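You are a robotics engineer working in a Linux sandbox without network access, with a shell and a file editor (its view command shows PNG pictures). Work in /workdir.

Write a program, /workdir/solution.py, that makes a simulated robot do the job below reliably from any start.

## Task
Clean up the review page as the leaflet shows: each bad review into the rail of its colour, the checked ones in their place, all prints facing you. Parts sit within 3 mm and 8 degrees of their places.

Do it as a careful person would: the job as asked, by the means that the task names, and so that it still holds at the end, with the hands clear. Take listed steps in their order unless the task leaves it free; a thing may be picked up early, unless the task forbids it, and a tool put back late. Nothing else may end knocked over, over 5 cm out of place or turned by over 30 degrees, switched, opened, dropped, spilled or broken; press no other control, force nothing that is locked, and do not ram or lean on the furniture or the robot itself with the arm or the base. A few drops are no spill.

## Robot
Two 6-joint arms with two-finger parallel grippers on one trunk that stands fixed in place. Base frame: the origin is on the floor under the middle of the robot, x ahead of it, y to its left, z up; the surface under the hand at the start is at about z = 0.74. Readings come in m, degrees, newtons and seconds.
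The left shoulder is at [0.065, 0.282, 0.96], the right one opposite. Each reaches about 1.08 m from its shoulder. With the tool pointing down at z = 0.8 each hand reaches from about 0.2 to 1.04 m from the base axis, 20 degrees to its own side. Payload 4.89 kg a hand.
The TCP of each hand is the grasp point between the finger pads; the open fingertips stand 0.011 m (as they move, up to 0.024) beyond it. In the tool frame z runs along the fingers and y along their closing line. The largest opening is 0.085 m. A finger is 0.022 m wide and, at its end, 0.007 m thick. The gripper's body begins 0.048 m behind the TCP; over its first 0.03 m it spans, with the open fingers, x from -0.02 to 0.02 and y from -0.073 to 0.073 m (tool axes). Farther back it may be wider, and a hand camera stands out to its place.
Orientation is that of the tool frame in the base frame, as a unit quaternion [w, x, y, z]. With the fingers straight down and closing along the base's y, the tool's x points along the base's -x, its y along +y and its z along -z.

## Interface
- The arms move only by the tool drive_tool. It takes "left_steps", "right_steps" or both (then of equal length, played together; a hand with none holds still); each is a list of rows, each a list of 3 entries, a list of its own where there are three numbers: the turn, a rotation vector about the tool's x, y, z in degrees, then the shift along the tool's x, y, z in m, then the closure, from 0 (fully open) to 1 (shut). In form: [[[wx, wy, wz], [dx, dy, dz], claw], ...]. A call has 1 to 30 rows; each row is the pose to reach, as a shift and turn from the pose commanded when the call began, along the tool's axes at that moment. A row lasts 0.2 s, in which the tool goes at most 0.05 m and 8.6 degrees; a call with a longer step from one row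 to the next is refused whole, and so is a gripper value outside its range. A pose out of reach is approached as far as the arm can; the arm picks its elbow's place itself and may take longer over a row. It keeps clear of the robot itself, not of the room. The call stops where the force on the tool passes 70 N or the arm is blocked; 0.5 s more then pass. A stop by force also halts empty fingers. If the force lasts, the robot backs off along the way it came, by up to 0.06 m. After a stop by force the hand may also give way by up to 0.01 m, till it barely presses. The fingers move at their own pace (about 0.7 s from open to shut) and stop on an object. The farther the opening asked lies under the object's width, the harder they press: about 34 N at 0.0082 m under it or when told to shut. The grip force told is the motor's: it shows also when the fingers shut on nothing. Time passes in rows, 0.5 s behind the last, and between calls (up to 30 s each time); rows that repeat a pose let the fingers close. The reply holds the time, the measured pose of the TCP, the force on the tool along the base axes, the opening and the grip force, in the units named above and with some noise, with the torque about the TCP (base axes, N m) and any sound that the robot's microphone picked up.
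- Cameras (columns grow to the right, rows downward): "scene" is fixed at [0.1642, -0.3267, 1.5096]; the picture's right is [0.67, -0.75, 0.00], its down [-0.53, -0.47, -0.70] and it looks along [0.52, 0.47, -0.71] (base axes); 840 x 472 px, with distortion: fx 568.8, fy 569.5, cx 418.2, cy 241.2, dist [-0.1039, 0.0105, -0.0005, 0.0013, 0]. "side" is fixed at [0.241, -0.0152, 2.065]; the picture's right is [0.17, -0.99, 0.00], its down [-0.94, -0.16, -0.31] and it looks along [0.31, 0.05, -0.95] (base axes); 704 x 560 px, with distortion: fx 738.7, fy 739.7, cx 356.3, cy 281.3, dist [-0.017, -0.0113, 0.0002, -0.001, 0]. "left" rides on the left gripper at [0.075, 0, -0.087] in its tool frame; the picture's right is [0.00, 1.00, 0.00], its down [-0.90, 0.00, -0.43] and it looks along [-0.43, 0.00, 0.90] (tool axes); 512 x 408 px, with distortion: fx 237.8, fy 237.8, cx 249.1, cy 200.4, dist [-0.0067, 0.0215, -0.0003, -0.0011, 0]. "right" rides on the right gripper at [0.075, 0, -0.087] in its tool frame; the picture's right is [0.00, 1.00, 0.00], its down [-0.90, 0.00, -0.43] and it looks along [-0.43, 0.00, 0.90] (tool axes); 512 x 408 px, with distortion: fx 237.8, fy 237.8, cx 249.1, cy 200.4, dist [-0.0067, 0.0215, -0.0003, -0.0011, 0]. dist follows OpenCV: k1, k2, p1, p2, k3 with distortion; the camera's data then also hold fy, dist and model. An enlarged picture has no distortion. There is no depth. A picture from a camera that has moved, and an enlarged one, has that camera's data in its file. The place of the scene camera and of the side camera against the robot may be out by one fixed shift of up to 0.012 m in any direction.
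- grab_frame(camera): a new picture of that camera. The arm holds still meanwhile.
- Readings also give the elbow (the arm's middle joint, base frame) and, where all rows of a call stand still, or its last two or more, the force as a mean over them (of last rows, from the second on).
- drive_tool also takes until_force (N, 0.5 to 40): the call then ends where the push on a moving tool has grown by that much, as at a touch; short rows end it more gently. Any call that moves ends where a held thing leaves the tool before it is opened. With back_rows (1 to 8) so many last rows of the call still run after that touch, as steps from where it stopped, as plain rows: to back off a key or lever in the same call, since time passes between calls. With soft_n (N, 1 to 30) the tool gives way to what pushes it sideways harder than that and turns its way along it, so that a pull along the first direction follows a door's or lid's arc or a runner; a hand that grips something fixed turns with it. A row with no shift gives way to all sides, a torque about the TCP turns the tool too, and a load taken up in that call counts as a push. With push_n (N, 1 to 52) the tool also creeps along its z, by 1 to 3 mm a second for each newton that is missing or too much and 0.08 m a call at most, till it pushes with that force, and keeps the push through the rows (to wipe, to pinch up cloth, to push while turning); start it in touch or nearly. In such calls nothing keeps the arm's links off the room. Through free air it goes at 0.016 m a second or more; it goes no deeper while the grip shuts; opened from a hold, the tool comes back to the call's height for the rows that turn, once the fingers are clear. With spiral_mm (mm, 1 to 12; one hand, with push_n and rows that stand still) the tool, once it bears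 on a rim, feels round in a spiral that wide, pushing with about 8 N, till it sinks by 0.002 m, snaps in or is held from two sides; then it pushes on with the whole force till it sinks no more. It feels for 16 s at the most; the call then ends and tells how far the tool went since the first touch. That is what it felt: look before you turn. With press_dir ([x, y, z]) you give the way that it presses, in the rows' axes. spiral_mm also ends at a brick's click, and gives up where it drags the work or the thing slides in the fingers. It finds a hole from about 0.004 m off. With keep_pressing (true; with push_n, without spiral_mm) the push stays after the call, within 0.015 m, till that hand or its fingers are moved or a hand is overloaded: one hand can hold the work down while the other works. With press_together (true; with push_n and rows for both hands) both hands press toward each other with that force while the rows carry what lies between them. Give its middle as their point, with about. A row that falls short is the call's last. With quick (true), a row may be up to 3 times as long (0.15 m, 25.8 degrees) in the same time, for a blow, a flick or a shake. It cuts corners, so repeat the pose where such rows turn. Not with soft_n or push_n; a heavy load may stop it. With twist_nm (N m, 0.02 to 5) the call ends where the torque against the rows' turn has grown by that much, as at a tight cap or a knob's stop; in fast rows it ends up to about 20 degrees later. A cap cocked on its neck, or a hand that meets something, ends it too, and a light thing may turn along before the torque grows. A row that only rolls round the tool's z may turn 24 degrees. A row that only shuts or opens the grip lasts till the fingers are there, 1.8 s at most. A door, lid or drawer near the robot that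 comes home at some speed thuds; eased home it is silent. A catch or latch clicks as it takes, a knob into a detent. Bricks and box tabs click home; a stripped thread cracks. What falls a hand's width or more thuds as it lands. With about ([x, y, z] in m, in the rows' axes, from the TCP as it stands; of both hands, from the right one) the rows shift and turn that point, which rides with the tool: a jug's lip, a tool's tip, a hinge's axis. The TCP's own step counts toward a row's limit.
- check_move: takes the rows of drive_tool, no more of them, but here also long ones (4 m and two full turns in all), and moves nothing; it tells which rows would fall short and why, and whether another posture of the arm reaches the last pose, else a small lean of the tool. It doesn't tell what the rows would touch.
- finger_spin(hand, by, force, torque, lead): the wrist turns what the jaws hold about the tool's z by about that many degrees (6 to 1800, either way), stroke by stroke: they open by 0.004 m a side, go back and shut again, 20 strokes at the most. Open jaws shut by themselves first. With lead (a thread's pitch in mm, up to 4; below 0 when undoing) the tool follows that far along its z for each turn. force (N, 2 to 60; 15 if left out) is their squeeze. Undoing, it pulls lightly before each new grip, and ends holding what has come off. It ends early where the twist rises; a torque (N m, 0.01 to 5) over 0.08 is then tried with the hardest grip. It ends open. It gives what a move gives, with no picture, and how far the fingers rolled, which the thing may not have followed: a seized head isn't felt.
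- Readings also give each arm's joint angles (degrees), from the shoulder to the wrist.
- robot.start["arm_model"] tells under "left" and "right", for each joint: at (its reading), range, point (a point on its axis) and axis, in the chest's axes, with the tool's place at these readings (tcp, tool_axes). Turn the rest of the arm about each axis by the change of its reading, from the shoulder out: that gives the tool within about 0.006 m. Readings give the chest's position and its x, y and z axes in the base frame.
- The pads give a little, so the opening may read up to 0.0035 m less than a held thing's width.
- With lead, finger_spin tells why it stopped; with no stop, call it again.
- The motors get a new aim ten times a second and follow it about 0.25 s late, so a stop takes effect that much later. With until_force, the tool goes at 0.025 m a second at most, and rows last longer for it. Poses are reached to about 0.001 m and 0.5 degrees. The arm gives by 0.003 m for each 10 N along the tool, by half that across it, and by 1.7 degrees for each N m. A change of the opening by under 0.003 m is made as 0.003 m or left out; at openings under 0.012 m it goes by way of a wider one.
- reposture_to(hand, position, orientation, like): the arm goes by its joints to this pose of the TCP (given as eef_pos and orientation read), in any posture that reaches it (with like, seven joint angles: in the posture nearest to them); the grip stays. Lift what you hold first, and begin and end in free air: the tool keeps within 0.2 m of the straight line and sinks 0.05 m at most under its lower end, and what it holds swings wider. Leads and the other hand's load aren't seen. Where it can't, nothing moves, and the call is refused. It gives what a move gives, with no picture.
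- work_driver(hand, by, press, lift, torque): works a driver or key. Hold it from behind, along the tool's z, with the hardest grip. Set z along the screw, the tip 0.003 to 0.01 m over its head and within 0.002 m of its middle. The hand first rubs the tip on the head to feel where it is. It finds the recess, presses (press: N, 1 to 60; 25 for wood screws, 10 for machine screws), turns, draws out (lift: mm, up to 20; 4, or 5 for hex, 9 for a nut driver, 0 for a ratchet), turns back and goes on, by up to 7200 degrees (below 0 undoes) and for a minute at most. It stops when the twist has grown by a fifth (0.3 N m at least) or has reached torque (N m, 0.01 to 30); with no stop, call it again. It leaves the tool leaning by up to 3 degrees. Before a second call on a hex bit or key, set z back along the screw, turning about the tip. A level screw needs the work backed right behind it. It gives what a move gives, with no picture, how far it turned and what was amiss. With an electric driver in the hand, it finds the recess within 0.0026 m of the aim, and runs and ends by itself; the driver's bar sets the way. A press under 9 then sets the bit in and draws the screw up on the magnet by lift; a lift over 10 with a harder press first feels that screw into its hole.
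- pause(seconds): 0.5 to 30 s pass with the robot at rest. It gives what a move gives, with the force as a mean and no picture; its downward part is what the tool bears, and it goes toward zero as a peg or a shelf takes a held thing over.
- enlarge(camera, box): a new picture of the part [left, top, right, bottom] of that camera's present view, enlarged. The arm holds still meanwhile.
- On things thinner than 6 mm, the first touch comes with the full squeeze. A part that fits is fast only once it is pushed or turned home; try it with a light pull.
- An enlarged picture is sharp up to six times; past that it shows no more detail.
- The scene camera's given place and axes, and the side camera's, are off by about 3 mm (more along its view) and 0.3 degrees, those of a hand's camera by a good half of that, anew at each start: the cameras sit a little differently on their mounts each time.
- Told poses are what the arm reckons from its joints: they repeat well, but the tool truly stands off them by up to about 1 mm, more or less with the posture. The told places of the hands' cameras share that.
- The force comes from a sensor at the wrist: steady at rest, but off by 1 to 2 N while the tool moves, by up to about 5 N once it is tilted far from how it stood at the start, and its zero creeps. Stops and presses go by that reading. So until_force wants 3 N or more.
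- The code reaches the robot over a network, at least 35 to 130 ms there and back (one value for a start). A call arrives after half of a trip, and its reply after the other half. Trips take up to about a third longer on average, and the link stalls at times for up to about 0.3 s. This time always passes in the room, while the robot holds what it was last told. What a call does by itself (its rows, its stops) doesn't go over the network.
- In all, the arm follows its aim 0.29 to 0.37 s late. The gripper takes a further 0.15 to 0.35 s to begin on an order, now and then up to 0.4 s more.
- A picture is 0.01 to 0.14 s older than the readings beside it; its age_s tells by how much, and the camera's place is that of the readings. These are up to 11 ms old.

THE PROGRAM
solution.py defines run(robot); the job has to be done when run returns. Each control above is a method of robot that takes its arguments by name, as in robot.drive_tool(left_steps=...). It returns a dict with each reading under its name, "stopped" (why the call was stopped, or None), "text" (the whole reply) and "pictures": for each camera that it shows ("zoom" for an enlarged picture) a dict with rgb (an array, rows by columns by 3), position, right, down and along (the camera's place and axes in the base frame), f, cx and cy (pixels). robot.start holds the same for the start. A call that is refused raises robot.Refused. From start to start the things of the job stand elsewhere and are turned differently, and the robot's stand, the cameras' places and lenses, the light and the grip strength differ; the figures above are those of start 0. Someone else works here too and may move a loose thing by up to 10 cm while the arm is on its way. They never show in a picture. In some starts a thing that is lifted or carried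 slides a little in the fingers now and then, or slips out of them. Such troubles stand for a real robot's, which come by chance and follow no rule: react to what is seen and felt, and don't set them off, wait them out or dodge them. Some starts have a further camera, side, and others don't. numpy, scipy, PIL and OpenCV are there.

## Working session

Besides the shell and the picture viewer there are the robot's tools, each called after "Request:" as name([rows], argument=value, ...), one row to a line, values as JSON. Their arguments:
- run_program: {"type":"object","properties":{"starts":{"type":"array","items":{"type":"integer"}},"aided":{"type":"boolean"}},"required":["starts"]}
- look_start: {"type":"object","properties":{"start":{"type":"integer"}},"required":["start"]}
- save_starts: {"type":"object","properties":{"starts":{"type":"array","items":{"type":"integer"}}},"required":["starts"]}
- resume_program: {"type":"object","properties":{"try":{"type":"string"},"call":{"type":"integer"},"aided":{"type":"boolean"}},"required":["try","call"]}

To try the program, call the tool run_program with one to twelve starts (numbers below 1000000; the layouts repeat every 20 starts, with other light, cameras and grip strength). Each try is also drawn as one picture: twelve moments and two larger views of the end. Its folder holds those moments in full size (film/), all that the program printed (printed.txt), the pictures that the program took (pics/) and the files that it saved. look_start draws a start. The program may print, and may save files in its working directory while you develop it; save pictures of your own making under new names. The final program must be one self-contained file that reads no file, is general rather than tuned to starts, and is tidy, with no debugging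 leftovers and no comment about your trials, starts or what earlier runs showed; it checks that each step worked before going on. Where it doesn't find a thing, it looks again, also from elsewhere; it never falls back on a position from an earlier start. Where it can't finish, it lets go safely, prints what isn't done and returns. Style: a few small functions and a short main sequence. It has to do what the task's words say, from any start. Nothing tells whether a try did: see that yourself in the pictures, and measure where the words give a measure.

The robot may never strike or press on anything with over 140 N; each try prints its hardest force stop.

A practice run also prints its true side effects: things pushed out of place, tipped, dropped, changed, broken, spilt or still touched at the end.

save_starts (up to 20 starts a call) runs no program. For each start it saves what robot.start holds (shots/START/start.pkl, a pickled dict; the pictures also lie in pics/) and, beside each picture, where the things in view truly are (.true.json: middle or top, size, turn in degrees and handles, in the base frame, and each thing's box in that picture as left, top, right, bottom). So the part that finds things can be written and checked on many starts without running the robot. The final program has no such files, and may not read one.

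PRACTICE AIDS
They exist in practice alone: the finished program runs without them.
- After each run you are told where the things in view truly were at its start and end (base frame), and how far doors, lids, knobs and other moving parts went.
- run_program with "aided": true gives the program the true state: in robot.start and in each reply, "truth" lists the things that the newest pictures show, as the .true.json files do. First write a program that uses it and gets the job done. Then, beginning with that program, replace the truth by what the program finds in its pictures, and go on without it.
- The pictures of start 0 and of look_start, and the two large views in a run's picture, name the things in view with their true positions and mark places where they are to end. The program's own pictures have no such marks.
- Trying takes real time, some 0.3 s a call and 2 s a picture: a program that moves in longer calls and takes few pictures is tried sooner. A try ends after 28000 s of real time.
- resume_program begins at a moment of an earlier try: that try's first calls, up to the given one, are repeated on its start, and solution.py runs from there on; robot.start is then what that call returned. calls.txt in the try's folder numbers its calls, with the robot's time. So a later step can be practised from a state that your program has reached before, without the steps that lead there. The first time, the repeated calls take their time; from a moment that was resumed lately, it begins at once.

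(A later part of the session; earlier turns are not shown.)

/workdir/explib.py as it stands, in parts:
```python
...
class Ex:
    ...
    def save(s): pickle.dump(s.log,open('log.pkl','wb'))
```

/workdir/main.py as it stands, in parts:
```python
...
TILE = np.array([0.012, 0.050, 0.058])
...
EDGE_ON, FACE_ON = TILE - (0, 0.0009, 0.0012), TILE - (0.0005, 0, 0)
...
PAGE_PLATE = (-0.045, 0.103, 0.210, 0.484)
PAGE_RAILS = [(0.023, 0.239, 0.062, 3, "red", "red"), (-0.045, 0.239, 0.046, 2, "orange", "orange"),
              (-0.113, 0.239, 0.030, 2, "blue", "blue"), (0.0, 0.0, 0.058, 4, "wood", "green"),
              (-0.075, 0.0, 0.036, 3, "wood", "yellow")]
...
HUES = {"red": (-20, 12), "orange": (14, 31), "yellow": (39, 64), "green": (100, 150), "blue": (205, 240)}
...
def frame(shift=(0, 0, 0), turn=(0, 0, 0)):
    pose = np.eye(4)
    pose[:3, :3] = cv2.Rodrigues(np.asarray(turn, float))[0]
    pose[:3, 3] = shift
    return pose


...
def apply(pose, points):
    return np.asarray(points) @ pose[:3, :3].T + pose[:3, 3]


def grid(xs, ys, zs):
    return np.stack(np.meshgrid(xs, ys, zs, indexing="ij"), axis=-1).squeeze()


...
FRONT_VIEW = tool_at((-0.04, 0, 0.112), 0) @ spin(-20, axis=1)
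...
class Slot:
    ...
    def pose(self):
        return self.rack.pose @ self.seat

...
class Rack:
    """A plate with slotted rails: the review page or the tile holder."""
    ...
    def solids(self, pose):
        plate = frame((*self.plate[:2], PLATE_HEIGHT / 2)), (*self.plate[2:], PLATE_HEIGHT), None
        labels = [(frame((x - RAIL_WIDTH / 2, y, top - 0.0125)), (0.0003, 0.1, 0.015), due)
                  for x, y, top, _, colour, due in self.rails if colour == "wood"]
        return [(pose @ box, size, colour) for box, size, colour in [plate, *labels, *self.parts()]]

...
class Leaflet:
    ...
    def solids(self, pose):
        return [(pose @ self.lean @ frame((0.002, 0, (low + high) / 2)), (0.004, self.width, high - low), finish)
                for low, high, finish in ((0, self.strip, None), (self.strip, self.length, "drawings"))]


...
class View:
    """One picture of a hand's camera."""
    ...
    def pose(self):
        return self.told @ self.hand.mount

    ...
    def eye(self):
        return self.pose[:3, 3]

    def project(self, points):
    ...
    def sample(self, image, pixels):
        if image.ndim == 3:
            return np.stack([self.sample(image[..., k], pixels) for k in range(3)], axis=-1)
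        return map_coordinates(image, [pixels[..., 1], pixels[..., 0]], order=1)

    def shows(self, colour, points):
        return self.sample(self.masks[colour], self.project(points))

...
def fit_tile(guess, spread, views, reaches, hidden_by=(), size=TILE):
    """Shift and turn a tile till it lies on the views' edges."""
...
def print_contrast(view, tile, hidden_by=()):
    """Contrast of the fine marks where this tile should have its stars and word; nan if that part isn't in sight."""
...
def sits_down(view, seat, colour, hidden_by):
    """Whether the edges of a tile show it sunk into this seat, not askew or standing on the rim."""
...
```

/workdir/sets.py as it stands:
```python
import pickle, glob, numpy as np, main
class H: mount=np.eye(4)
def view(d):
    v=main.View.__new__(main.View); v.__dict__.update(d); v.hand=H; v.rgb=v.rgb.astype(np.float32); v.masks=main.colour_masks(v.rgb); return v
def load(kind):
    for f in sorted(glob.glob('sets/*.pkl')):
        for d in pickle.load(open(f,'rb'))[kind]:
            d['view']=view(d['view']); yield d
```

Request:
run_program(starts=[200,201,202,203,204,205,206,207,208,209])

```text
start 200: the program ran to its end; ended at 646 s after 447 calls; force stops 0; side effects: none; picture: runs/024_start200/film.png
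truly, at the start (base frame, m): fake review tile middle [0.625, 0.171, 0.789], turned -90.0 degrees; spam tile middle [0.625, 0.109, 0.789], turned -90.0 degrees; complaint tile middle [0.625, 0.047, 0.789], turned -90.0 degrees; spam tile middle [0.7, 0.202, 0.811], turned -90.0 degrees; complaint tile middle [0.7, 0.14, 0.811], turned -90.0 degrees; fake review tile middle [0.7, 0.078, 0.811], turned -90.0 degrees; spam tile middle [0.7, 0.016, 0.811], turned -90.0 degrees; five-star tile middle [0.563, -0.126, 0.781], turned -93.0 degrees; four-star tile middle [0.56, -0.188, 0.781], turned -93.0 degrees; four-star tile middle [0.631, -0.129, 0.781], turned 87.0 degrees; five-star tile middle [0.628, -0.191, 0.781], turned -93.0 degrees; five-star tile middle [0.7, -0.101, 0.781], turned -93.0 degrees; four-star tile middle [0.698, -0.163, 0.781], turned -93.0 degrees; five-star tile middle [0.695, -0.225, 0.781], turned 87.0 degrees; tile holder middle [0.63, -0.16, 0.754], turned -93.0 degrees; leaflet middle [0.904, 0.139, 0.873], turned -96.0 degrees
truly, at the end (base frame, m): fake review tile middle [0.655, 0.317, 0.799], turned -90.0 degrees; spam tile middle [0.723, 0.286, 0.815], turned -90.0 degrees; complaint tile middle [0.587, 0.317, 0.783], turned -90.0 degrees; spam tile middle [0.723, 0.41, 0.815], turned -90.0 degrees; complaint tile middle [0.587, 0.379, 0.783], turned -91.0 degrees; fake review tile middle [0.655, 0.379, 0.799], turned -90.0 degrees; spam tile middle [0.723, 0.348, 0.815], turned -90.0 degrees; five-star tile middle [0.7, 0.202, 0.811], turned -90.0 degrees; four-star tile middle [0.625, 0.171, 0.789], turned -91.0 degrees; four-star tile middle [0.625, 0.109, 0.789], turned -90.0 degrees; five-star tile middle [0.7, 0.14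, 0.811], turned -90.0 degrees; five-star tile middle [0.7, 0.078, 0.811], turned -90.0 degrees; four-star tile middle [0.625, 0.047, 0.789], turned -90.0 degrees; five-star tile middle [0.7, 0.016, 0.811], turned -90.0 degrees; face plate middle [0.613, -0.585, 0.764], turned -90.0 degrees; caddy middle [0.57, 0.67, 0.757], turned -90.0 degrees
Trouble: the orange tile doesn't sit right
Done: all tiles sit in their places.

start 201: the program ran to its end; ended at 592 s after 414 calls; force stops 0; side effects: none; picture: runs/024_start201/film.png
truly, at the start (base frame, m): fake review tile middle [0.575, 0.171, 0.789], turned -90.0 degrees; spam tile middle [0.575, 0.109, 0.789], turned -90.0 degrees; complaint tile middle [0.575, 0.047, 0.789], turned -90.0 degrees; spam tile middle [0.65, 0.202, 0.811], turned -90.0 degrees; complaint tile middle [0.65, 0.14, 0.811], turned -90.0 degrees; fake review tile middle [0.65, 0.078, 0.811], turned -90.0 degrees; spam tile middle [0.65, 0.016, 0.811], turned -90.0 degrees; five-star tile middle [0.524, -0.115, 0.781], turned -92.0 degrees; four-star tile middle [0.522, -0.177, 0.781], turned -92.0 degrees; four-star tile middle [0.592, -0.117, 0.781], turned 88.0 degrees; five-star tile middle [0.59, -0.179, 0.781], turned -92.0 degrees; five-star tile middle [0.661, -0.088, 0.781], turned -92.0 degrees; four-star tile middle [0.659, -0.15, 0.781], turned -92.0 degrees; five-star tile middle [0.657, -0.212, 0.781], turned 88.0 degrees; tile holder middle [0.591, -0.148, 0.754], turned -92.0 degrees; dusting brush middle [0.705, 0.605, 0.797], turned -90.0 degrees
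truly, at the end (base frame, m): fake review tile middle [0.605, 0.317, 0.799], turned -90.0 degrees; spam tile middle [0.673, 0.286, 0.815], turned -90.0 degrees; complaint tile middle [0.537, 0.317, 0.783], turned -90.0 degrees; spam tile middle [0.673, 0.41, 0.815], turned -90.0 degrees; complaint tile middle [0.537, 0.379, 0.783], turned -90.0 degrees; fake review tile middle [0.605, 0.379, 0.799], turned -90.0 degrees; spam tile middle [0.673, 0.348, 0.815], turned -90.0 degrees; five-star tile middle [0.65, 0.202, 0.811], turned -90.0 degrees; four-star tile middle [0.575, 0.171, 0.789], turned -90.0 degrees; four-star tile middle [0.575, 0.109, 0.789], turned -90.0 degrees; five-star tile middle [0.65, 0.14, 0.811], turned -90.0 degrees; five-star tile middle [0.65, 0.078, 0.811], turned -90.0 degrees; four-star tile middle [0.575, 0.047, 0.789], turned -90.0 degrees; five-star tile middle [0.65, 0.016, 0.811], turned -90.0 degrees; face plate middle [0.563, -0.585, 0.764], turned -90.0 degrees; caddy middle [0.52, 0.67, 0.757], turned -90.0 degrees
Done: all tiles sit in their places.

start 202: the program ran to its end; ended at 763 s after 487 calls; force stops 0; side effects: none; picture: runs/024_start202/film.png
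truly, at the start (base frame, m): fake review tile middle [0.575, 0.021, 0.789], turned -90.0 degrees; spam tile middle [0.575, -0.041, 0.789], turned -90.0 degrees; complaint tile middle [0.575, -0.103, 0.789], turned -90.0 degrees; spam tile middle [0.65, 0.052, 0.811], turned -90.0 degrees; complaint tile middle [0.65, -0.01, 0.811], turned -90.0 degrees; fake review tile middle [0.65, -0.072, 0.811], turned -90.0 degrees; spam tile middle [0.65, -0.134, 0.811], turned -90.0 degrees; five-star tile middle [0.541, -0.269, 0.781], turned -89.0 degrees; four-star tile middle [0.543, -0.331, 0.781], turned -89.0 degrees; four-star tile middle [0.609, -0.267, 0.781], turned 91.0 degrees; five-star tile middle [0.611, -0.329, 0.781], turned -89.0 degrees; five-star tile middle [0.677, -0.234, 0.781], turned -89.0 degrees; four-star tile middle [0.678, -0.296, 0.781], turned -89.0 degrees; five-star tile middle [0.68, -0.358, 0.781], turned 91.0 degrees; tile holder middle [0.61, -0.298, 0.754], turned -89.0 degrees; leaflet middle [0.877, 0.086, 0.873], turned -99.0 degrees
truly, at the end (base frame, m): fake review tile middle [0.605, 0.167, 0.799], turned -90.0 degrees; spam tile middle [0.673, 0.137, 0.815], turned -90.0 degrees; complaint tile middle [0.537, 0.168, 0.783], turned -90.0 degrees; spam tile middle [0.673, 0.26, 0.815], turned -90.0 degrees; complaint tile middle [0.537, 0.229, 0.783], turned -89.0 degrees; fake review tile middle [0.605, 0.229, 0.799], turned -90.0 degrees; spam tile middle [0.673, 0.199, 0.815], turned -90.0 degrees; five-star tile middle [0.65, 0.052, 0.811], turned -90.0 degrees; four-star tile middle [0.575, 0.021, 0.789], turned -90.0 degrees; four-star tile middle [0.575, -0.041, 0.789], turned -90.0 degrees; five-star tile middle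 [0.65, -0.01, 0.811], turned -90.0 degrees; five-star tile middle [0.65, -0.072, 0.811], turned -90.0 degrees; four-star tile middle [0.575, -0.103, 0.789], turned -89.0 degrees; five-star tile middle [0.65, -0.134, 0.811], turned -90.0 degrees; caddy middle [0.52, 0.52, 0.757], turned -90.0 degrees; screen spray middle [0.705, 0.56, 0.796], turned -90.0 degrees
Trouble: the left arm's move ended early: stopped in row 9 (left hand): the held thing left the tool; the commanded pose is now the measured one
Done: all tiles sit in their places.

start 203: the program ran to its end; ended at 666 s after 451 calls; force stops 0; side effects: none; picture: runs/024_start203/film.png
truly, at the start (base frame, m): fake review tile middle [0.575, 0.021, 0.789], turned -90.0 degrees; spam tile middle [0.575, -0.041, 0.789], turned -90.0 degrees; complaint tile middle [0.575, -0.103, 0.789], turned -90.0 degrees; spam tile middle [0.65, 0.052, 0.811], turned -90.0 degrees; complaint tile middle [0.65, -0.01, 0.811], turned -90.0 degrees; fake review tile middle [0.65, -0.072, 0.811], turned -90.0 degrees; spam tile middle [0.65, -0.134, 0.811], turned -90.0 degrees; five-star tile middle [0.543, -0.277, 0.781], turned -88.0 degrees; four-star tile middle [0.545, -0.339, 0.781], turned -88.0 degrees; four-star tile middle [0.611, -0.275, 0.781], turned 92.0 degrees; five-star tile middle [0.613, -0.337, 0.781], turned -88.0 degrees; five-star tile middle [0.678, -0.242, 0.781], turned -88.0 degrees; four-star tile middle [0.68, -0.304, 0.781], turned -88.0 degrees; five-star tile middle [0.682, -0.365, 0.781], turned 92.0 degrees; tile holder middle [0.612, -0.306, 0.754], turned -88.0 degrees; leaflet middle [0.854, -0.045, 0.873], turned -95.0 degrees
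truly, at the end (base frame, m): fake review tile middle [0.605, 0.167, 0.799], turned -90.0 degrees; spam tile middle [0.673, 0.136, 0.815], turned -90.0 degrees; complaint tile middle [0.537, 0.167, 0.783], turned -90.0 degrees; spam tile middle [0.673, 0.26, 0.815], turned -90.0 degrees; complaint tile middle [0.537, 0.229, 0.783], turned -90.0 degrees; fake review tile middle [0.605, 0.229, 0.799], turned -90.0 degrees; spam tile middle [0.673, 0.198, 0.815], turned -90.0 degrees; five-star tile middle [0.65, 0.052, 0.811], turned -90.0 degrees; four-star tile middle [0.575, 0.021, 0.789], turned -90.0 degrees; four-star tile middle [0.575, -0.041, 0.789], turned -90.0 degrees; five-star tile middle [0.65, -0.01, 0.811], turned -90.0 degrees; five-star tile middle [0.65, -0.072, 0.811], turned -90.0 degrees; four-star tile middle [0.575, -0.103, 0.789], turned -90.0 degrees; five-star tile middle [0.65, -0.134, 0.811], turned -90.0 degrees; caddy middle [0.52, 0.52, 0.757], turned -90.0 degrees; screen spray middle [0.705, 0.56, 0.796], turned -90.0 degrees
Done: all tiles sit in their places.

start 204: the program ran to its end; ended at 659 s after 456 calls; force stops 0; side effects: none; picture: runs/024_start204/film.png
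truly, at the start (base frame, m): fake review tile middle [0.675, 0.221, 0.789], turned -90.0 degrees; spam tile middle [0.675, 0.159, 0.789], turned -90.0 degrees; complaint tile middle [0.675, 0.097, 0.789], turned -90.0 degrees; spam tile middle [0.75, 0.252, 0.811], turned -90.0 degrees; complaint tile middle [0.75, 0.19, 0.811], turned -90.0 degrees; fake review tile middle [0.75, 0.128, 0.811], turned -90.0 degrees; spam tile middle [0.75, 0.066, 0.811], turned -90.0 degrees; five-star tile middle [0.666, -0.066, 0.781], turned -95.0 degrees; four-star tile middle [0.661, -0.128, 0.781], turned -95.0 degrees; four-star tile middle [0.734, -0.072, 0.781], turned 85.0 degrees; five-star tile middle [0.729, -0.134, 0.781], turned -95.0 degrees; five-star tile middle [0.805, -0.047, 0.781], turned -95.0 degrees; four-star tile middle [0.799, -0.109, 0.781], turned -95.0 degrees; five-star tile middle [0.794, -0.171, 0.781], turned 85.0 degrees; tile holder middle [0.732, -0.103, 0.754], turned -95.0 degrees; dusting brush middle [0.805, 0.655, 0.797], turned -90.0 degrees
truly, at the end (base frame, m): fake review tile middle [0.705, 0.367, 0.799], turned -90.0 degrees; spam tile middle [0.773, 0.336, 0.815], turned -90.0 degrees; complaint tile middle [0.637, 0.367, 0.783], turned -90.0 degrees; spam tile middle [0.773, 0.46, 0.815], turned -90.0 degrees; complaint tile middle [0.637, 0.429, 0.783], turned -90.0 degrees; fake review tile middle [0.705, 0.429, 0.799], turned -90.0 degrees; spam tile middle [0.773, 0.398, 0.815], turned -90.0 degrees; five-star tile middle [0.75, 0.252, 0.811], turned -90.0 degrees; four-star tile middle [0.675, 0.221, 0.789], turned -89.0 degrees; four-star tile middle [0.675, 0.159, 0.789], turned -90.0 degrees; five-star tile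 middle [0.75, 0.19, 0.811], turned -90.0 degrees; five-star tile middle [0.75, 0.128, 0.811], turned -90.0 degrees; four-star tile middle [0.675, 0.097, 0.789], turned -90.0 degrees; five-star tile middle [0.75, 0.066, 0.811], turned -91.0 degrees; face plate middle [0.663, -0.535, 0.764], turned -90.0 degrees; plate rest middle [0.705, -0.535, 0.747], turned -90.0 degrees
Done: all tiles sit in their places.

start 205: the program ran to its end; ended at 608 s after 431 calls; force stops 0; side effects: none; picture: runs/024_start205/film.png
truly, at the start (base frame, m): fake review tile middle [0.625, 0.071, 0.789], turned -90.0 degrees; spam tile middle [0.625, 0.009, 0.789], turned -90.0 degrees; complaint tile middle [0.625, -0.053, 0.789], turned -90.0 degrees; spam tile middle [0.7, 0.102, 0.811], turned -90.0 degrees; complaint tile middle [0.7, 0.04, 0.811], turned -90.0 degrees; fake review tile middle [0.7, -0.022, 0.811], turned -90.0 degrees; spam tile middle [0.7, -0.084, 0.811], turned -90.0 degrees; five-star tile middle [0.54, -0.21, 0.781], turned -96.0 degrees; four-star tile middle [0.533, -0.271, 0.781], turned -96.0 degrees; four-star tile middle [0.607, -0.217, 0.781], turned 84.0 degrees; five-star tile middle [0.601, -0.278, 0.781], turned -96.0 degrees; five-star tile middle [0.678, -0.193, 0.781], turned -96.0 degrees; four-star tile middle [0.672, -0.254, 0.781], turned -96.0 degrees; five-star tile middle [0.666, -0.316, 0.781], turned 84.0 degrees; tile holder middle [0.604, -0.247, 0.754], turned -96.0 degrees; leaflet middle [0.881, -0.038, 0.873], turned -90.0 degrees
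truly, at the end (base frame, m): fake review tile middle [0.655, 0.217, 0.799], turned -90.0 degrees; spam tile middle [0.723, 0.186, 0.815], turned -90.0 degrees; complaint tile middle [0.587, 0.217, 0.783], turned -90.0 degrees; spam tile middle [0.723, 0.31, 0.815], turned -90.0 degrees; complaint tile middle [0.587, 0.279, 0.783], turned -90.0 degrees; fake review tile middle [0.655, 0.279, 0.799], turned -90.0 degrees; spam tile middle [0.723, 0.248, 0.815], turned -90.0 degrees; five-star tile middle [0.7, 0.102, 0.811], turned -90.0 degrees; four-star tile middle [0.625, 0.071, 0.789], turned -90.0 degrees; four-star tile middle [0.625, 0.009, 0.789], turned -90.0 degrees; five-star tile middle [0.7, 0.04, 0.811], turned -90.0 degrees; five-star tile middle [0.7, -0.022, 0.811], turned -90.0 degrees; four-star tile middle [0.625, -0.053, 0.789], turned -90.0 degrees; five-star tile middle [0.7, -0.084, 0.811], turned -90.0 degrees; caddy middle [0.57, 0.57, 0.757], turned -90.0 degrees; face plate middle [0.613, -0.685, 0.764], turned -90.0 degrees
Done: all tiles sit in their places.

start 206: the program ran to its end; ended at 629 s after 428 calls; force stops 0; side effects: none; picture: runs/024_start206/film.png
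truly, at the start (base frame, m): fake review tile middle [0.625, 0.121, 0.789], turned -90.0 degrees; spam tile middle [0.625, 0.059, 0.789], turned -90.0 degrees; complaint tile middle [0.625, -0.003, 0.789], turned -90.0 degrees; spam tile middle [0.7, 0.152, 0.811], turned -90.0 degrees; complaint tile middle [0.7, 0.09, 0.811], turned -90.0 degrees; fake review tile middle [0.7, 0.028, 0.811], turned -90.0 degrees; spam tile middle [0.7, -0.034, 0.811], turned -90.0 degrees; five-star tile middle [0.588, -0.168, 0.781], turned -92.0 degrees; four-star tile middle [0.585, -0.23, 0.781], turned -92.0 degrees; four-star tile middle [0.656, -0.171, 0.781], turned 88.0 degrees; five-star tile middle [0.653, -0.233, 0.781], turned -92.0 degrees; five-star tile middle [0.725, -0.143, 0.781], turned -92.0 degrees; four-star tile middle [0.723, -0.205, 0.781], turned -92.0 degrees; five-star tile middle [0.72, -0.267, 0.781], turned 88.0 degrees; tile holder middle [0.655, -0.202, 0.754], turned -92.0 degrees; dusting brush middle [0.755, 0.555, 0.797], turned -90.0 degrees
truly, at the end (base frame, m): fake review tile middle [0.655, 0.267, 0.799], turned -90.0 degrees; spam tile middle [0.723, 0.236, 0.815], turned -90.0 degrees; complaint tile middle [0.587, 0.267, 0.783], turned -90.0 degrees; spam tile middle [0.723, 0.36, 0.815], turned -90.0 degrees; complaint tile middle [0.587, 0.329, 0.783], turned -91.0 degrees; fake review tile middle [0.655, 0.329, 0.799], turned -90.0 degrees; spam tile middle [0.723, 0.298, 0.815], turned -90.0 degrees; five-star tile middle [0.7, 0.152, 0.811], turned -90.0 degrees; four-star tile middle [0.625, 0.121, 0.789], turned -90.0 degrees; four-star tile middle [0.625, 0.06, 0.789], turned -90.0 degrees; five-star tile middle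 [0.7, 0.09, 0.811], turned -90.0 degrees; five-star tile middle [0.7, 0.028, 0.811], turned -90.0 degrees; four-star tile middle [0.625, -0.003, 0.789], turned -90.0 degrees; five-star tile middle [0.7, -0.033, 0.811], turned -89.0 degrees; face plate middle [0.613, -0.635, 0.764], turned -90.0 degrees; caddy middle [0.57, 0.62, 0.757], turned -90.0 degrees
Done: all tiles sit in their places.

start 207: the program ran to its end; ended at 681 s after 437 calls; force stops 0; side effects: none; picture: runs/024_start207/film.png
truly, at the start (base frame, m): fake review tile middle [0.675, 0.121, 0.789], turned -90.0 degrees; spam tile middle [0.675, 0.059, 0.789], turned -90.0 degrees; complaint tile middle [0.675, -0.003, 0.789], turned -90.0 degrees; spam tile middle [0.75, 0.152, 0.811], turned -90.0 degrees; complaint tile middle [0.75, 0.09, 0.811], turned -90.0 degrees; fake review tile middle [0.75, 0.028, 0.811], turned -90.0 degrees; spam tile middle [0.75, -0.034, 0.811], turned -90.0 degrees; five-star tile middle [0.634, -0.176, 0.781], turned -92.0 degrees; four-star tile middle [0.632, -0.238, 0.781], turned -92.0 degrees; four-star tile middle [0.702, -0.177, 0.781], turned 88.0 degrees; five-star tile middle [0.7, -0.239, 0.781], turned -92.0 degrees; five-star tile middle [0.77, -0.148, 0.781], turned -92.0 degrees; four-star tile middle [0.769, -0.21, 0.781], turned -92.0 degrees; five-star tile middle [0.767, -0.272, 0.781], turned 88.0 degrees; tile holder middle [0.701, -0.208, 0.754], turned -92.0 degrees; face plate middle [0.663, -0.635, 0.764], turned -90.0 degrees
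truly, at the end (base frame, m): fake review tile middle [0.705, 0.267, 0.799], turned -90.0 degrees; spam tile middle [0.773, 0.236, 0.815], turned -90.0 degrees; complaint tile middle [0.637, 0.267, 0.783], turned -90.0 degrees; spam tile middle [0.773, 0.36, 0.815], turned -90.0 degrees; complaint tile middle [0.637, 0.329, 0.783], turned -90.0 degrees; fake review tile middle [0.705, 0.329, 0.799], turned -90.0 degrees; spam tile middle [0.773, 0.298, 0.815], turned -90.0 degrees; five-star tile middle [0.75, 0.152, 0.811], turned -90.0 degrees; four-star tile middle [0.675, 0.121, 0.789], turned -90.0 degrees; four-star tile middle [0.675, 0.059, 0.789], turned -90.0 degrees; five-star tile middle [0.75, 0.09, 0.811], turned -90.0 degrees; five-star tile middle [0.75, 0.028, 0.811], turned -89.0 degrees; four-star tile middle [0.675, -0.003, 0.789], turned -90.0 degrees; five-star tile middle [0.75, -0.034, 0.811], turned -90.0 degrees; caddy middle [0.62, 0.62, 0.757], turned -90.0 degrees; face plate middle [0.663, -0.635, 0.764], turned -90.0 degrees
Done: all tiles sit in their places.

start 208: the program ran to its end; ended at 638 s after 449 calls; force stops 0; side effects: none; picture: runs/024_start208/film.png
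truly, at the start (base frame, m): fake review tile middle [0.625, 0.071, 0.789], turned -90.0 degrees; spam tile middle [0.625, 0.009, 0.789], turned -90.0 degrees; complaint tile middle [0.625, -0.053, 0.789], turned -90.0 degrees; spam tile middle [0.7, 0.102, 0.811], turned -90.0 degrees; complaint tile middle [0.7, 0.04, 0.811], turned -90.0 degrees; fake review tile middle [0.7, -0.022, 0.811], turned -90.0 degrees; spam tile middle [0.7, -0.084, 0.811], turned -90.0 degrees; five-star tile middle [0.61, -0.218, 0.781], turned -91.0 degrees; four-star tile middle [0.609, -0.28, 0.781], turned -91.0 degrees; four-star tile middle [0.678, -0.219, 0.781], turned 89.0 degrees; five-star tile middle [0.677, -0.281, 0.781], turned -91.0 degrees; five-star tile middle [0.746, -0.188, 0.781], turned -91.0 degrees; four-star tile middle [0.745, -0.25, 0.781], turned -91.0 degrees; five-star tile middle [0.745, -0.312, 0.781], turned 89.0 degrees; tile holder middle [0.678, -0.25, 0.754], turned -91.0 degrees; dusting brush middle [0.755, 0.505, 0.797], turned -90.0 degrees
truly, at the end (base frame, m): fake review tile middle [0.655, 0.217, 0.799], turned -90.0 degrees; spam tile middle [0.723, 0.186, 0.815], turned -90.0 degrees; complaint tile middle [0.587, 0.217, 0.783], turned -90.0 degrees; spam tile middle [0.723, 0.31, 0.815], turned -90.0 degrees; complaint tile middle [0.587, 0.279, 0.783], turned -90.0 degrees; fake review tile middle [0.655, 0.279, 0.799], turned -90.0 degrees; spam tile middle [0.723, 0.248, 0.815], turned -90.0 degrees; five-star tile middle [0.7, 0.102, 0.811], turned -90.0 degrees; four-star tile middle [0.625, 0.071, 0.789], turned -90.0 degrees; four-star tile middle [0.625, 0.009, 0.789], turned -90.0 degrees; five-star tile middle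 [0.7, 0.04, 0.811], turned -90.0 degrees; five-star tile middle [0.7, -0.022, 0.811], turned -90.0 degrees; four-star tile middle [0.625, -0.053, 0.789], turned -90.0 degrees; five-star tile middle [0.7, -0.084, 0.811], turned -90.0 degrees; caddy middle [0.57, 0.57, 0.757], turned -90.0 degrees; face plate middle [0.613, -0.685, 0.764], turned -90.0 degrees
Done: all tiles sit in their places.

start 209: the program ran to its end; ended at 604 s after 416 calls; force stops 0; side effects: none; picture: runs/024_start209/film.png
truly, at the start (base frame, m): fake review tile middle [0.575, 0.071, 0.789], turned -90.0 degrees; spam tile middle [0.575, 0.009, 0.789], turned -90.0 degrees; complaint tile middle [0.575, -0.053, 0.789], turned -90.0 degrees; spam tile middle [0.65, 0.102, 0.811], turned -90.0 degrees; complaint tile middle [0.65, 0.04, 0.811], turned -90.0 degrees; fake review tile middle [0.65, -0.022, 0.811], turned -90.0 degrees; spam tile middle [0.65, -0.084, 0.811], turned -90.0 degrees; five-star tile middle [0.529, -0.22, 0.781], turned -88.0 degrees; four-star tile middle [0.531, -0.282, 0.781], turned -88.0 degrees; four-star tile middle [0.597, -0.218, 0.781], turned 92.0 degrees; five-star tile middle [0.599, -0.28, 0.781], turned -88.0 degrees; five-star tile middle [0.664, -0.185, 0.781], turned -88.0 degrees; four-star tile middle [0.666, -0.247, 0.781], turned -88.0 degrees; five-star tile middle [0.668, -0.309, 0.781], turned 92.0 degrees; tile holder middle [0.598, -0.249, 0.754], turned -88.0 degrees; dusting brush middle [0.705, 0.505, 0.797], turned -90.0 degrees
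truly, at the end (base frame, m): fake review tile middle [0.604, 0.217, 0.799], turned -90.0 degrees; spam tile middle [0.673, 0.186, 0.815], turned -89.0 degrees; complaint tile middle [0.537, 0.217, 0.783], turned -90.0 degrees; spam tile middle [0.672, 0.31, 0.815], turned -90.0 degrees; complaint tile middle [0.537, 0.279, 0.783], turned -90.0 degrees; fake review tile middle [0.605, 0.279, 0.799], turned -90.0 degrees; spam tile middle [0.672, 0.249, 0.815], turned -90.0 degrees; five-star tile middle [0.65, 0.102, 0.811], turned -90.0 degrees; four-star tile middle [0.575, 0.071, 0.789], turned -91.0 degrees; four-star tile middle [0.575, 0.009, 0.789], turned -90.0 degrees; five-star tile middle [0.65, 0.041, 0.811], turned -90.0 degrees; five-star tile middle [0.65, -0.021, 0.811], turned -90.0 degrees; four-star tile middle [0.575, -0.053, 0.789], turned -90.0 degrees; five-star tile middle [0.65, -0.084, 0.811], turned -90.0 degrees; caddy middle [0.52, 0.57, 0.757], turned -90.0 degrees; face plate middle [0.563, -0.685, 0.764], turned -90.0 degrees
Done: all tiles sit in their places.
```

```bash
cd /workdir && cp solution.py solution_024.py && cat runs/024_start200/printed.txt; ls runs/024_start200 runs/024_start200/film; ls runs/024_start200/pics | grep png | wc -l; ls runs/024_start200/pics | grep png | sed -n 60,110p | tr '\n' ' '; python - <<'EOF'
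import glob, numpy as np
from PIL import Image
ims=[]
for r in sorted(glob.glob('runs/024_*')):
    f=sorted(glob.glob(r+'/pics/*.png'))[-1]
    ims.append(np.array(Image.open(f).convert('RGB').resize((512,408)))[40:330]); print(f)
ims+= [np.zeros_like(ims[0])]*2
Image.fromarray(np.vstack([np.hstack(ims[k:k+3]) for k in range(0,12,3)])).save('/tmp/ends024.png')
EOF
```

```text
Trouble: the orange tile doesn't sit right
Done: all tiles sit in their places.
runs/024_start200:
calls.txt
film
film.png
pics
printed.txt
solution.py

runs/024_start200/film:
00_0s.png
01_28s.png
02_63s.png
03_90s.png
04_113s.png
05_146s.png
06_212s.png
07_266s.png
08_333s.png
09_419s.png
10_582s.png
11_646s.png
127
164_zoom.png 170_left.png 178_zoom.png 181_left.png 189_left.png 190_zoom.png 195_left.png 203_zoom.png 206_left.png 214_left.png 215_zoom.png 219_left.png 223_left.png 224_zoom.png 229_left.png 237_zoom.png 240_left.png 248_left.png 249_zoom.png 253_left.png 261_zoom.png 265_left.png 272_left.png 273_zoom.png 279_left.png 286_zoom.png 290_left.png 297_left.png 298_zoom.png 304_left.png 311_zoom.png 314_left.png 322_left.png 323_zoom.png 328_left.png 336_zoom.png 339_left.png 347_left.png 348_zoom.png 353_left.png 360_zoom.png 364_left.png 371_left.png 372_zoom.png 380_right.png 389_zoom.png 392_right.png 400_right.png 401_zoom.png 406_right.png 414_zoom.png runs/024_start200/pics/493_left.png
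runs/024_start201/pics/459_left.png
runs/024_start202/pics/535_right.png
runs/024_start203/pics/496_right.png
runs/024_start204/pics/502_left.png
runs/024_start205/pics/476_left.png
runs/024_start206/pics/474_left.png
runs/024_start207/pics/484_left.png
runs/024_start208/pics/494_left.png
runs/024_start209/pics/461_right.png
```

View /tmp/ends024.png

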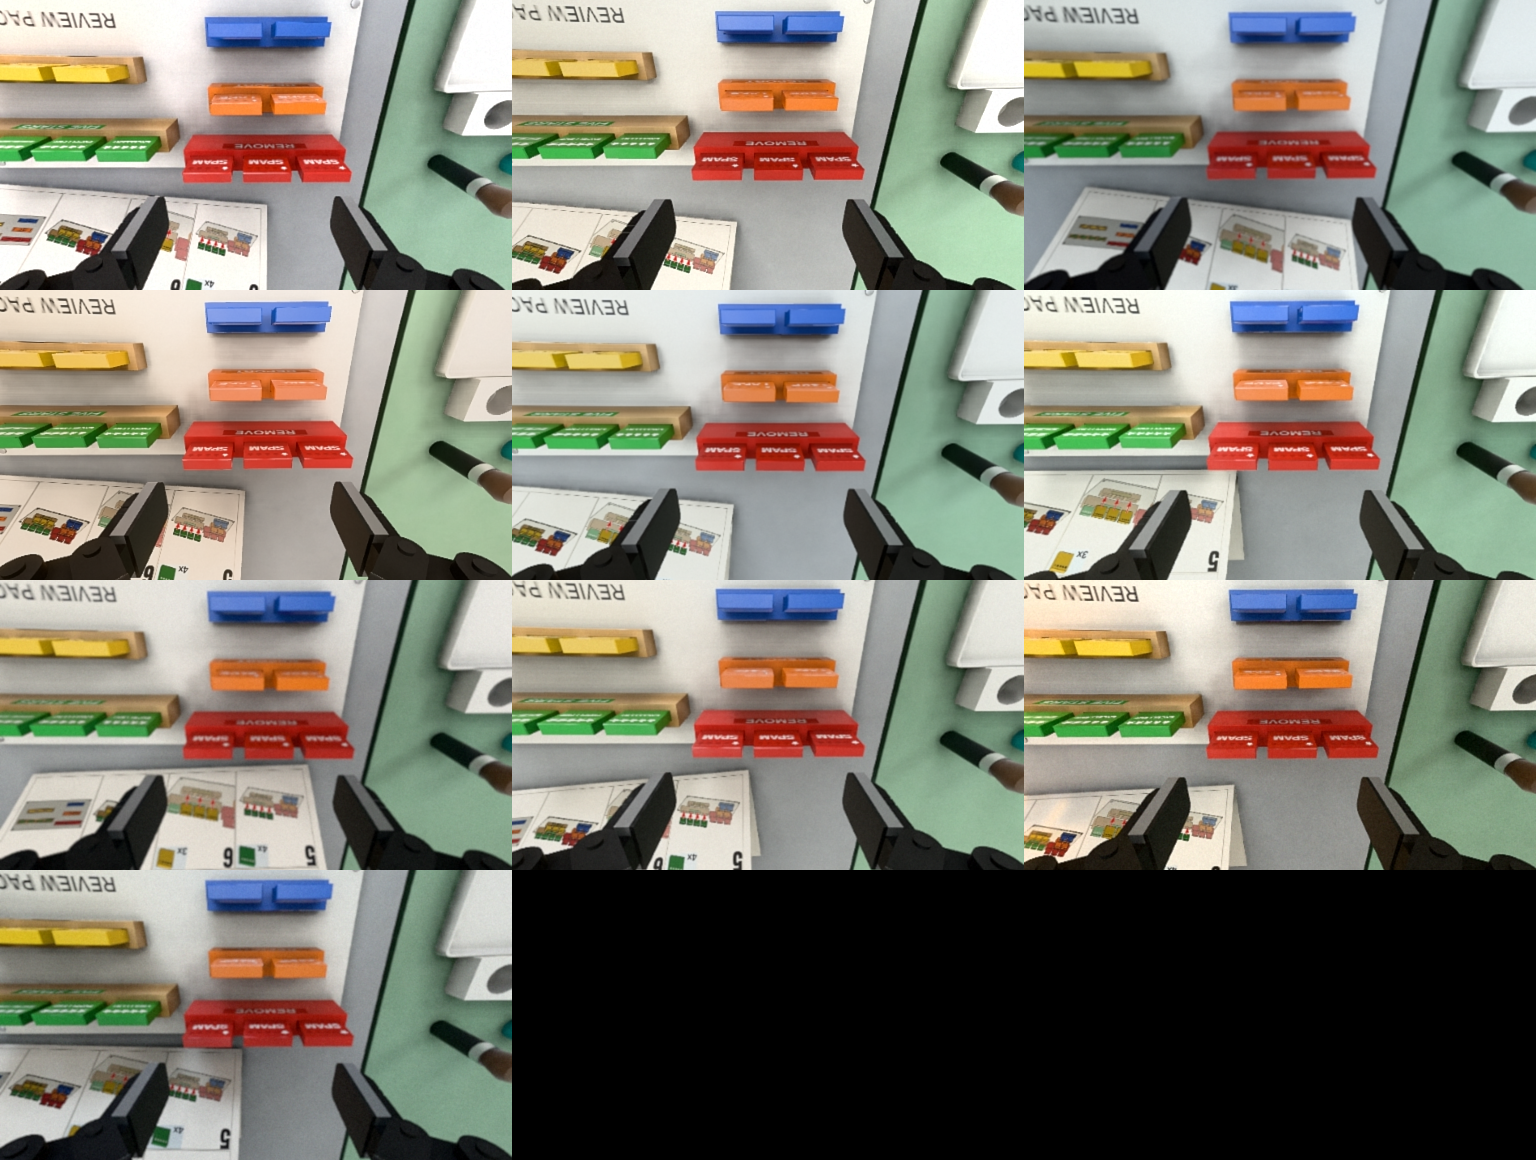

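View /workdir/runs/024_start202/film.png

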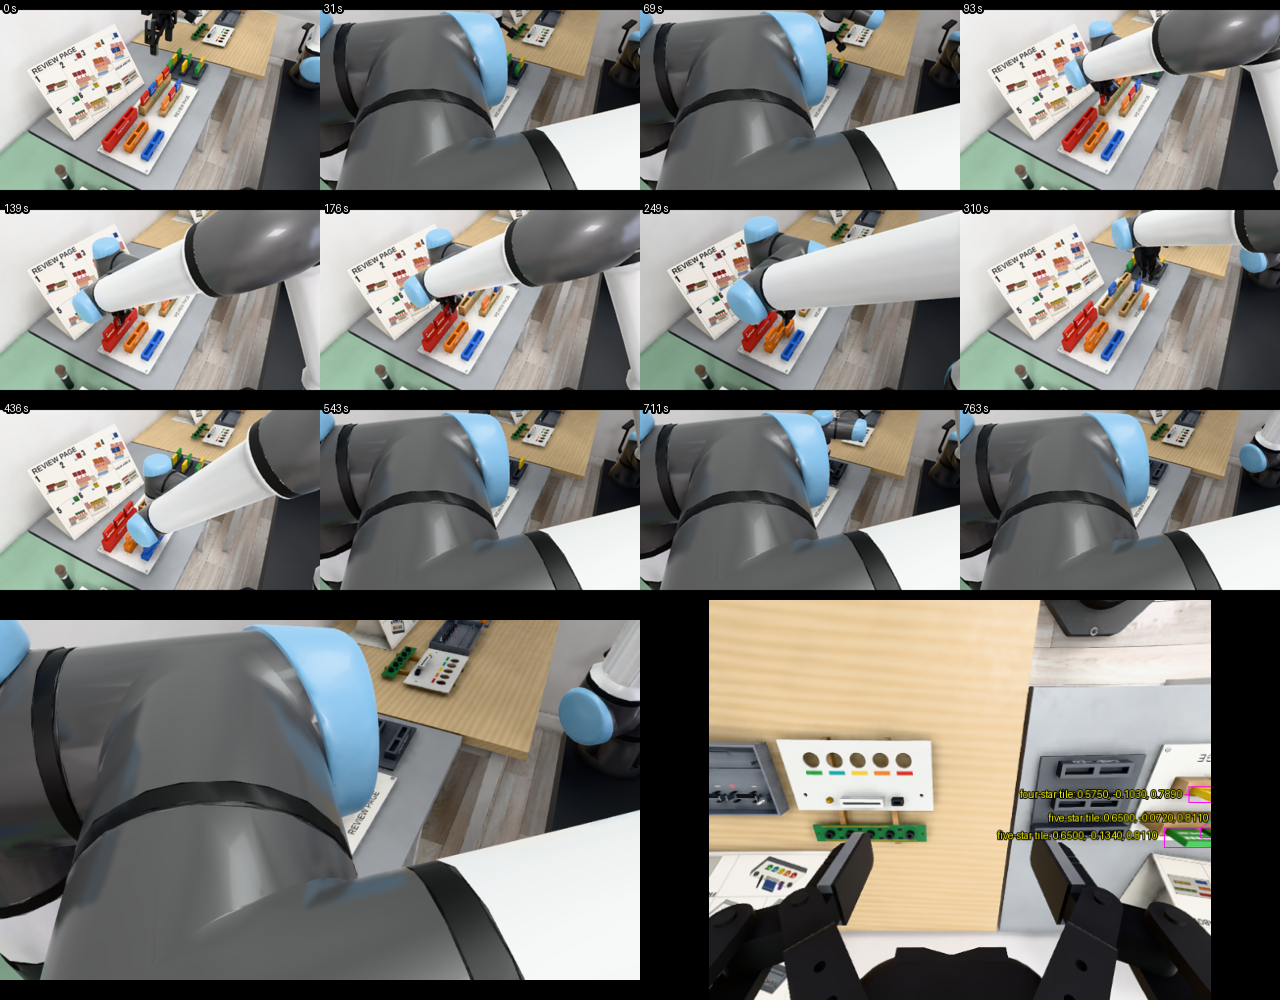

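```bash
cd /workdir && python - <<'EOF'
import numpy as np
from PIL import Image
ims=[np.array(Image.open(f'runs/024_start200/pics/{n}.png').convert('RGB').resize((640,510))) for n in ('215_zoom','224_zoom')]
Image.fromarray(np.hstack(ims)).save('/tmp/b200.png')
EOF
cat runs/024_start200/pics/215_zoom.json | head -c 900; echo; cat runs/024_start200/pics/224_zoom.json | head -c 900
```

```text
{"position": [0.5145, 0.3805, 0.9651], "right": [-0.0038, 1.0, 0.0008], "down": [0.7006, 0.0022, 0.7135], "along": [0.7135, 0.0033, -0.7006], "f": 760.4, "cx": 233.5, "cy": 321.0, "age_s": 0.03}
{"position": [0.5146, 0.3796, 0.9656], "right": [-0.0037, 1.0, 0.0047], "down": [0.7011, -0.0007, 0.7131], "along": [0.7131, 0.0059, -0.7011], "f": 760.4, "cx": 233.5, "cy": 321.0, "age_s": 0.045}
```

View /tmp/b200.png

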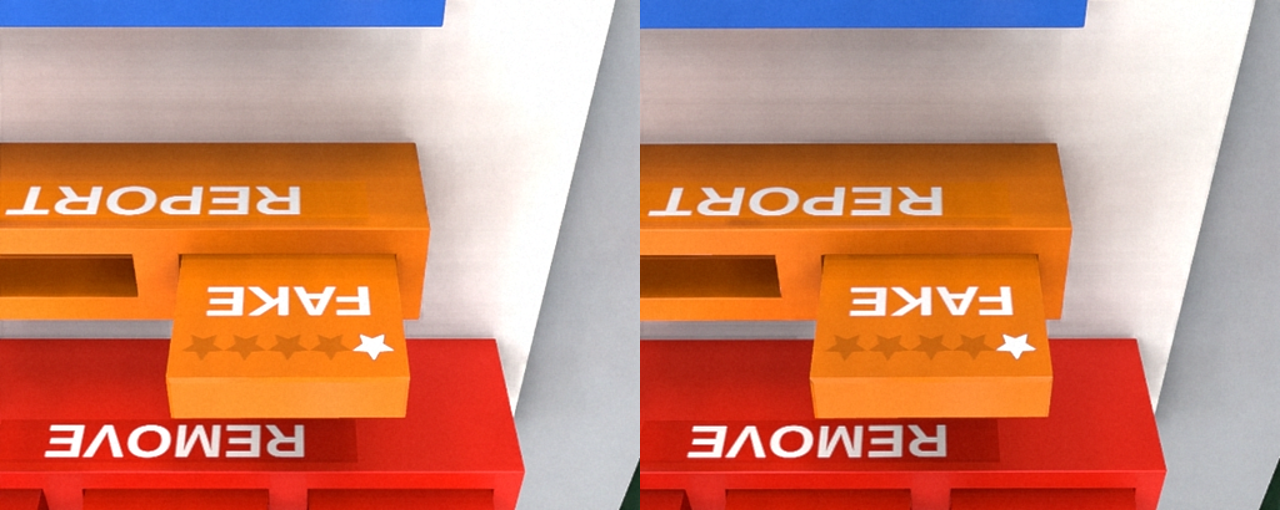

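```bash
cd /workdir && cat > d200.py <<'EOF'
import json, numpy as np, main
from main import *
from PIL import Image
class H: mount=np.eye(4); width=0.085
page=Rack('page',PAGE_PLATE,PAGE_RAILS); page.pose=frame((0.70,0.109,0.74))
for s in page.slots[:3]: s.colour='red'
slot=page.slots[3]
for n in ('215_zoom','224_zoom'):
    p=json.load(open(f'runs/024_start200/pics/{n}.json')); p['rgb']=np.array(Image.open(f'runs/024_start200/pics/{n}.png').convert('RGB'))
    H.tool=slot.pose@FRONT_VIEW; v=View(p,H)
    tile,s=fit_tile(slot.pose,(0.002,0.002,0.002,0.03,0.03,0.03),[v],(0.003,0.002,0.001),page.solids(page.pose),FACE_ON)
    top=apply(tile,grid(np.linspace(-0.004,0.004,5),np.linspace(-0.022,0.022,15),TILE[2]/2))
    rgb=v.rgb; value=rgb.max(axis=2); grey=rgb[(rgb.min(axis=2)>0.75*value)&(value>90)&(value<245)]
    cast=np.median(grey/grey.mean(axis=1,keepdims=True),axis=0)
    hsv=cv2.cvtColor((rgb/cast/255).astype(np.float32),cv2.COLOR_RGB2HSV)
    print(n,round(s,2),(tile-slot.pose)[:3,3].round(4),cast.round(3),np.percentile(v.sample(hsv[...,0],v.project(top)),[10,50,90]).round(1),v.shows('orange',top).mean(),print_contrast(v,tile),sits_down(v,tile,'orange',page.solids(page.pose)))
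EOF
python d200.py
cat > t_hues.py <<'EOF'
import sets, numpy as np, cv2, collections
from main import *
R=collections.defaultdict(list)
for d in sets.load('seat'):
    t=d['truth']
    if t is None or np.linalg.norm(t['centre']-d['tile'][:3,3])>0.004: continue
    v=d['view']; top=apply(d['tile'],grid(np.linspace(-0.004,0.004,5),np.linspace(-0.022,0.022,15),TILE[2]/2))
    rgb=v.rgb; value=rgb.max(axis=2); grey=rgb[(rgb.min(axis=2)>0.75*value)&(value>90)&(value<245)]
    cast=np.median(grey/grey.mean(axis=1,keepdims=True),axis=0) if len(grey)>2000 else 1
    hsv=cv2.cvtColor((rgb/cast/255).astype(np.float32),cv2.COLOR_RGB2HSV); hsv[...,0]=(hsv[...,0]+60)%360-60
    R[d['colour']].append([np.median(v.sample(hsv[...,k],v.project(top))) for k in (0,1)])
for c,r in R.items(): r=np.array(r); print(c,HUES[c],'hue',np.percentile(r[:,0],[0,5,50,95,100]).round(1),'sat',np.percentile(r[:,1],[0,5,50]).round(2))
EOF
python t_hues.py
```

```text
  misfit [0.  0.  0.1] [ 0.  -0.4  0.1] [1.   0.79 0.81 0.73]
215_zoom 1.0 [ 0.0007  0.0013 -0.0013] [1.055 0.983 0.965] [31.4 32.  32.3] 0.03317368 0.83943456 True
  misfit [0.  0.  0.2] [ 0.1 -0.4  0.1] [1.   0.79 0.77 0.65]
224_zoom 1.0 [ 0.001   0.0017 -0.0013] [1.048 0.985 0.967] [28.3 28.9 29.5] 1.0 0.8856676 True
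red (-20, 12) hue [1.5 2.5 3.9 5.4 6.6] sat [0.7  0.72 0.77]
orange (14, 31) hue [23.7 24.5 27.  28.8 29.4] sat [0.65 0.67 0.78]
blue (205, 240) hue [217.3 217.7 219.1 220.4 220.5] sat [0.65 0.67 0.71]
green (100, 150) hue [122.8 124.2 129.6 134.  135.4] sat [0.52 0.54 0.6 ]
yellow (39, 64) hue [47.1 47.6 49.4 52.4 55.4] sat [0.57 0.59 0.73]
```

Request:
save_starts(starts=[500,501,502,503,504,505,506,507,508,509,510,511,512,513,514,515,516,517,518,519])

```text
shots/500: start.pkl, pics/000_scene.true.json, pics/000_right.true.json, pics/000_left.true.json, pics/000_side.true.json
shots/501: start.pkl, pics/000_scene.true.json, pics/000_right.true.json, pics/000_left.true.json, pics/000_side.true.json
shots/502: start.pkl, pics/000_scene.true.json, pics/000_right.true.json, pics/000_left.true.json, pics/000_side.true.json
shots/503: start.pkl, pics/000_scene.true.json, pics/000_right.true.json, pics/000_left.true.json, pics/000_side.true.json
shots/504: start.pkl, pics/000_scene.true.json, pics/000_right.true.json, pics/000_left.true.json, pics/000_side.true.json
shots/505: start.pkl, pics/000_scene.true.json, pics/000_right.true.json, pics/000_left.true.json, pics/000_side.true.json
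shots/506: start.pkl, pics/000_scene.true.json, pics/000_right.true.json, pics/000_left.true.json, pics/000_side.true.json
shots/507: start.pkl, pics/000_scene.true.json, pics/000_right.true.json, pics/000_left.true.json, pics/000_side.true.json
shots/508: start.pkl, pics/000_scene.true.json, pics/000_right.true.json, pics/000_left.true.json, pics/000_side.true.json
shots/509: start.pkl, pics/000_scene.true.json, pics/000_right.true.json, pics/000_left.true.json, pics/000_side.true.json
shots/510: start.pkl, pics/000_scene.true.json, pics/000_right.true.json, pics/000_left.true.json, pics/000_side.true.json
shots/511: start.pkl, pics/000_scene.true.json, pics/000_right.true.json, pics/000_left.true.json, pics/000_side.true.json
shots/512: start.pkl, pics/000_scene.true.json, pics/000_right.true.json, pics/000_left.true.json, pics/000_side.true.json
shots/513: start.pkl, pics/000_scene.true.json, pics/000_right.true.json, pics/000_left.true.json, pics/000_side.true.json
shots/514: start.pkl, pics/000_scene.true.json, pics/000_right.true.json, pics/000_left.true.json, pics/000_side.true.json
shots/515: start.pkl, pics/000_scene.true.json, pics/000_right.true.json, pics/000_left.true.json, pics/000_side.true.json
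shots/516: start.pkl, pics/000_scene.true.json, pics/000_right.true.json, pics/000_left.true.json, pics/000_side.true.json
shots/517: start.pkl, pics/000_scene.true.json, pics/000_right.true.json, pics/000_left.true.json, pics/000_side.true.json
shots/518: start.pkl, pics/000_scene.true.json, pics/000_right.true.json, pics/000_left.true.json, pics/000_side.true.json
shots/519: start.pkl, pics/000_scene.true.json, pics/000_right.true.json, pics/000_left.true.json, pics/000_side.true.json
```

Request:
save_starts(starts=[520,521,522,523,524,525,526,527,528,529,530,531,532,533,534,535,536,537,538,539])

```text
shots/520: start.pkl, pics/000_scene.true.json, pics/000_right.true.json, pics/000_left.true.json, pics/000_side.true.json
shots/521: start.pkl, pics/000_scene.true.json, pics/000_right.true.json, pics/000_left.true.json, pics/000_side.true.json
shots/522: start.pkl, pics/000_scene.true.json, pics/000_right.true.json, pics/000_left.true.json, pics/000_side.true.json
shots/523: start.pkl, pics/000_scene.true.json, pics/000_right.true.json, pics/000_left.true.json, pics/000_side.true.json
shots/524: start.pkl, pics/000_scene.true.json, pics/000_right.true.json, pics/000_left.true.json, pics/000_side.true.json
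shots/525: start.pkl, pics/000_scene.true.json, pics/000_right.true.json, pics/000_left.true.json, pics/000_side.true.json
shots/526: start.pkl, pics/000_scene.true.json, pics/000_right.true.json, pics/000_left.true.json, pics/000_side.true.json
shots/527: start.pkl, pics/000_scene.true.json, pics/000_right.true.json, pics/000_left.true.json, pics/000_side.true.json
shots/528: start.pkl, pics/000_scene.true.json, pics/000_right.true.json, pics/000_left.true.json, pics/000_side.true.json
shots/529: start.pkl, pics/000_scene.true.json, pics/000_right.true.json, pics/000_left.true.json, pics/000_side.true.json
shots/530: start.pkl, pics/000_scene.true.json, pics/000_right.true.json, pics/000_left.true.json, pics/000_side.true.json
shots/531: start.pkl, pics/000_scene.true.json, pics/000_right.true.json, pics/000_left.true.json, pics/000_side.true.json
shots/532: start.pkl, pics/000_scene.true.json, pics/000_right.true.json, pics/000_left.true.json, pics/000_side.true.json
shots/533: start.pkl, pics/000_scene.true.json, pics/000_right.true.json, pics/000_left.true.json, pics/000_side.true.json
shots/534: start.pkl, pics/000_scene.true.json, pics/000_right.true.json, pics/000_left.true.json, pics/000_side.true.json
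shots/535: start.pkl, pics/000_scene.true.json, pics/000_right.true.json, pics/000_left.true.json, pics/000_side.true.json
shots/536: start.pkl, pics/000_scene.true.json, pics/000_right.true.json, pics/000_left.true.json, pics/000_side.true.json
shots/537: start.pkl, pics/000_scene.true.json, pics/000_right.true.json, pics/000_left.true.json, pics/000_side.true.json
shots/538: start.pkl, pics/000_scene.true.json, pics/000_right.true.json, pics/000_left.true.json, pics/000_side.true.json
shots/539: start.pkl, pics/000_scene.true.json, pics/000_right.true.json, pics/000_left.true.json, pics/000_side.true.json
```

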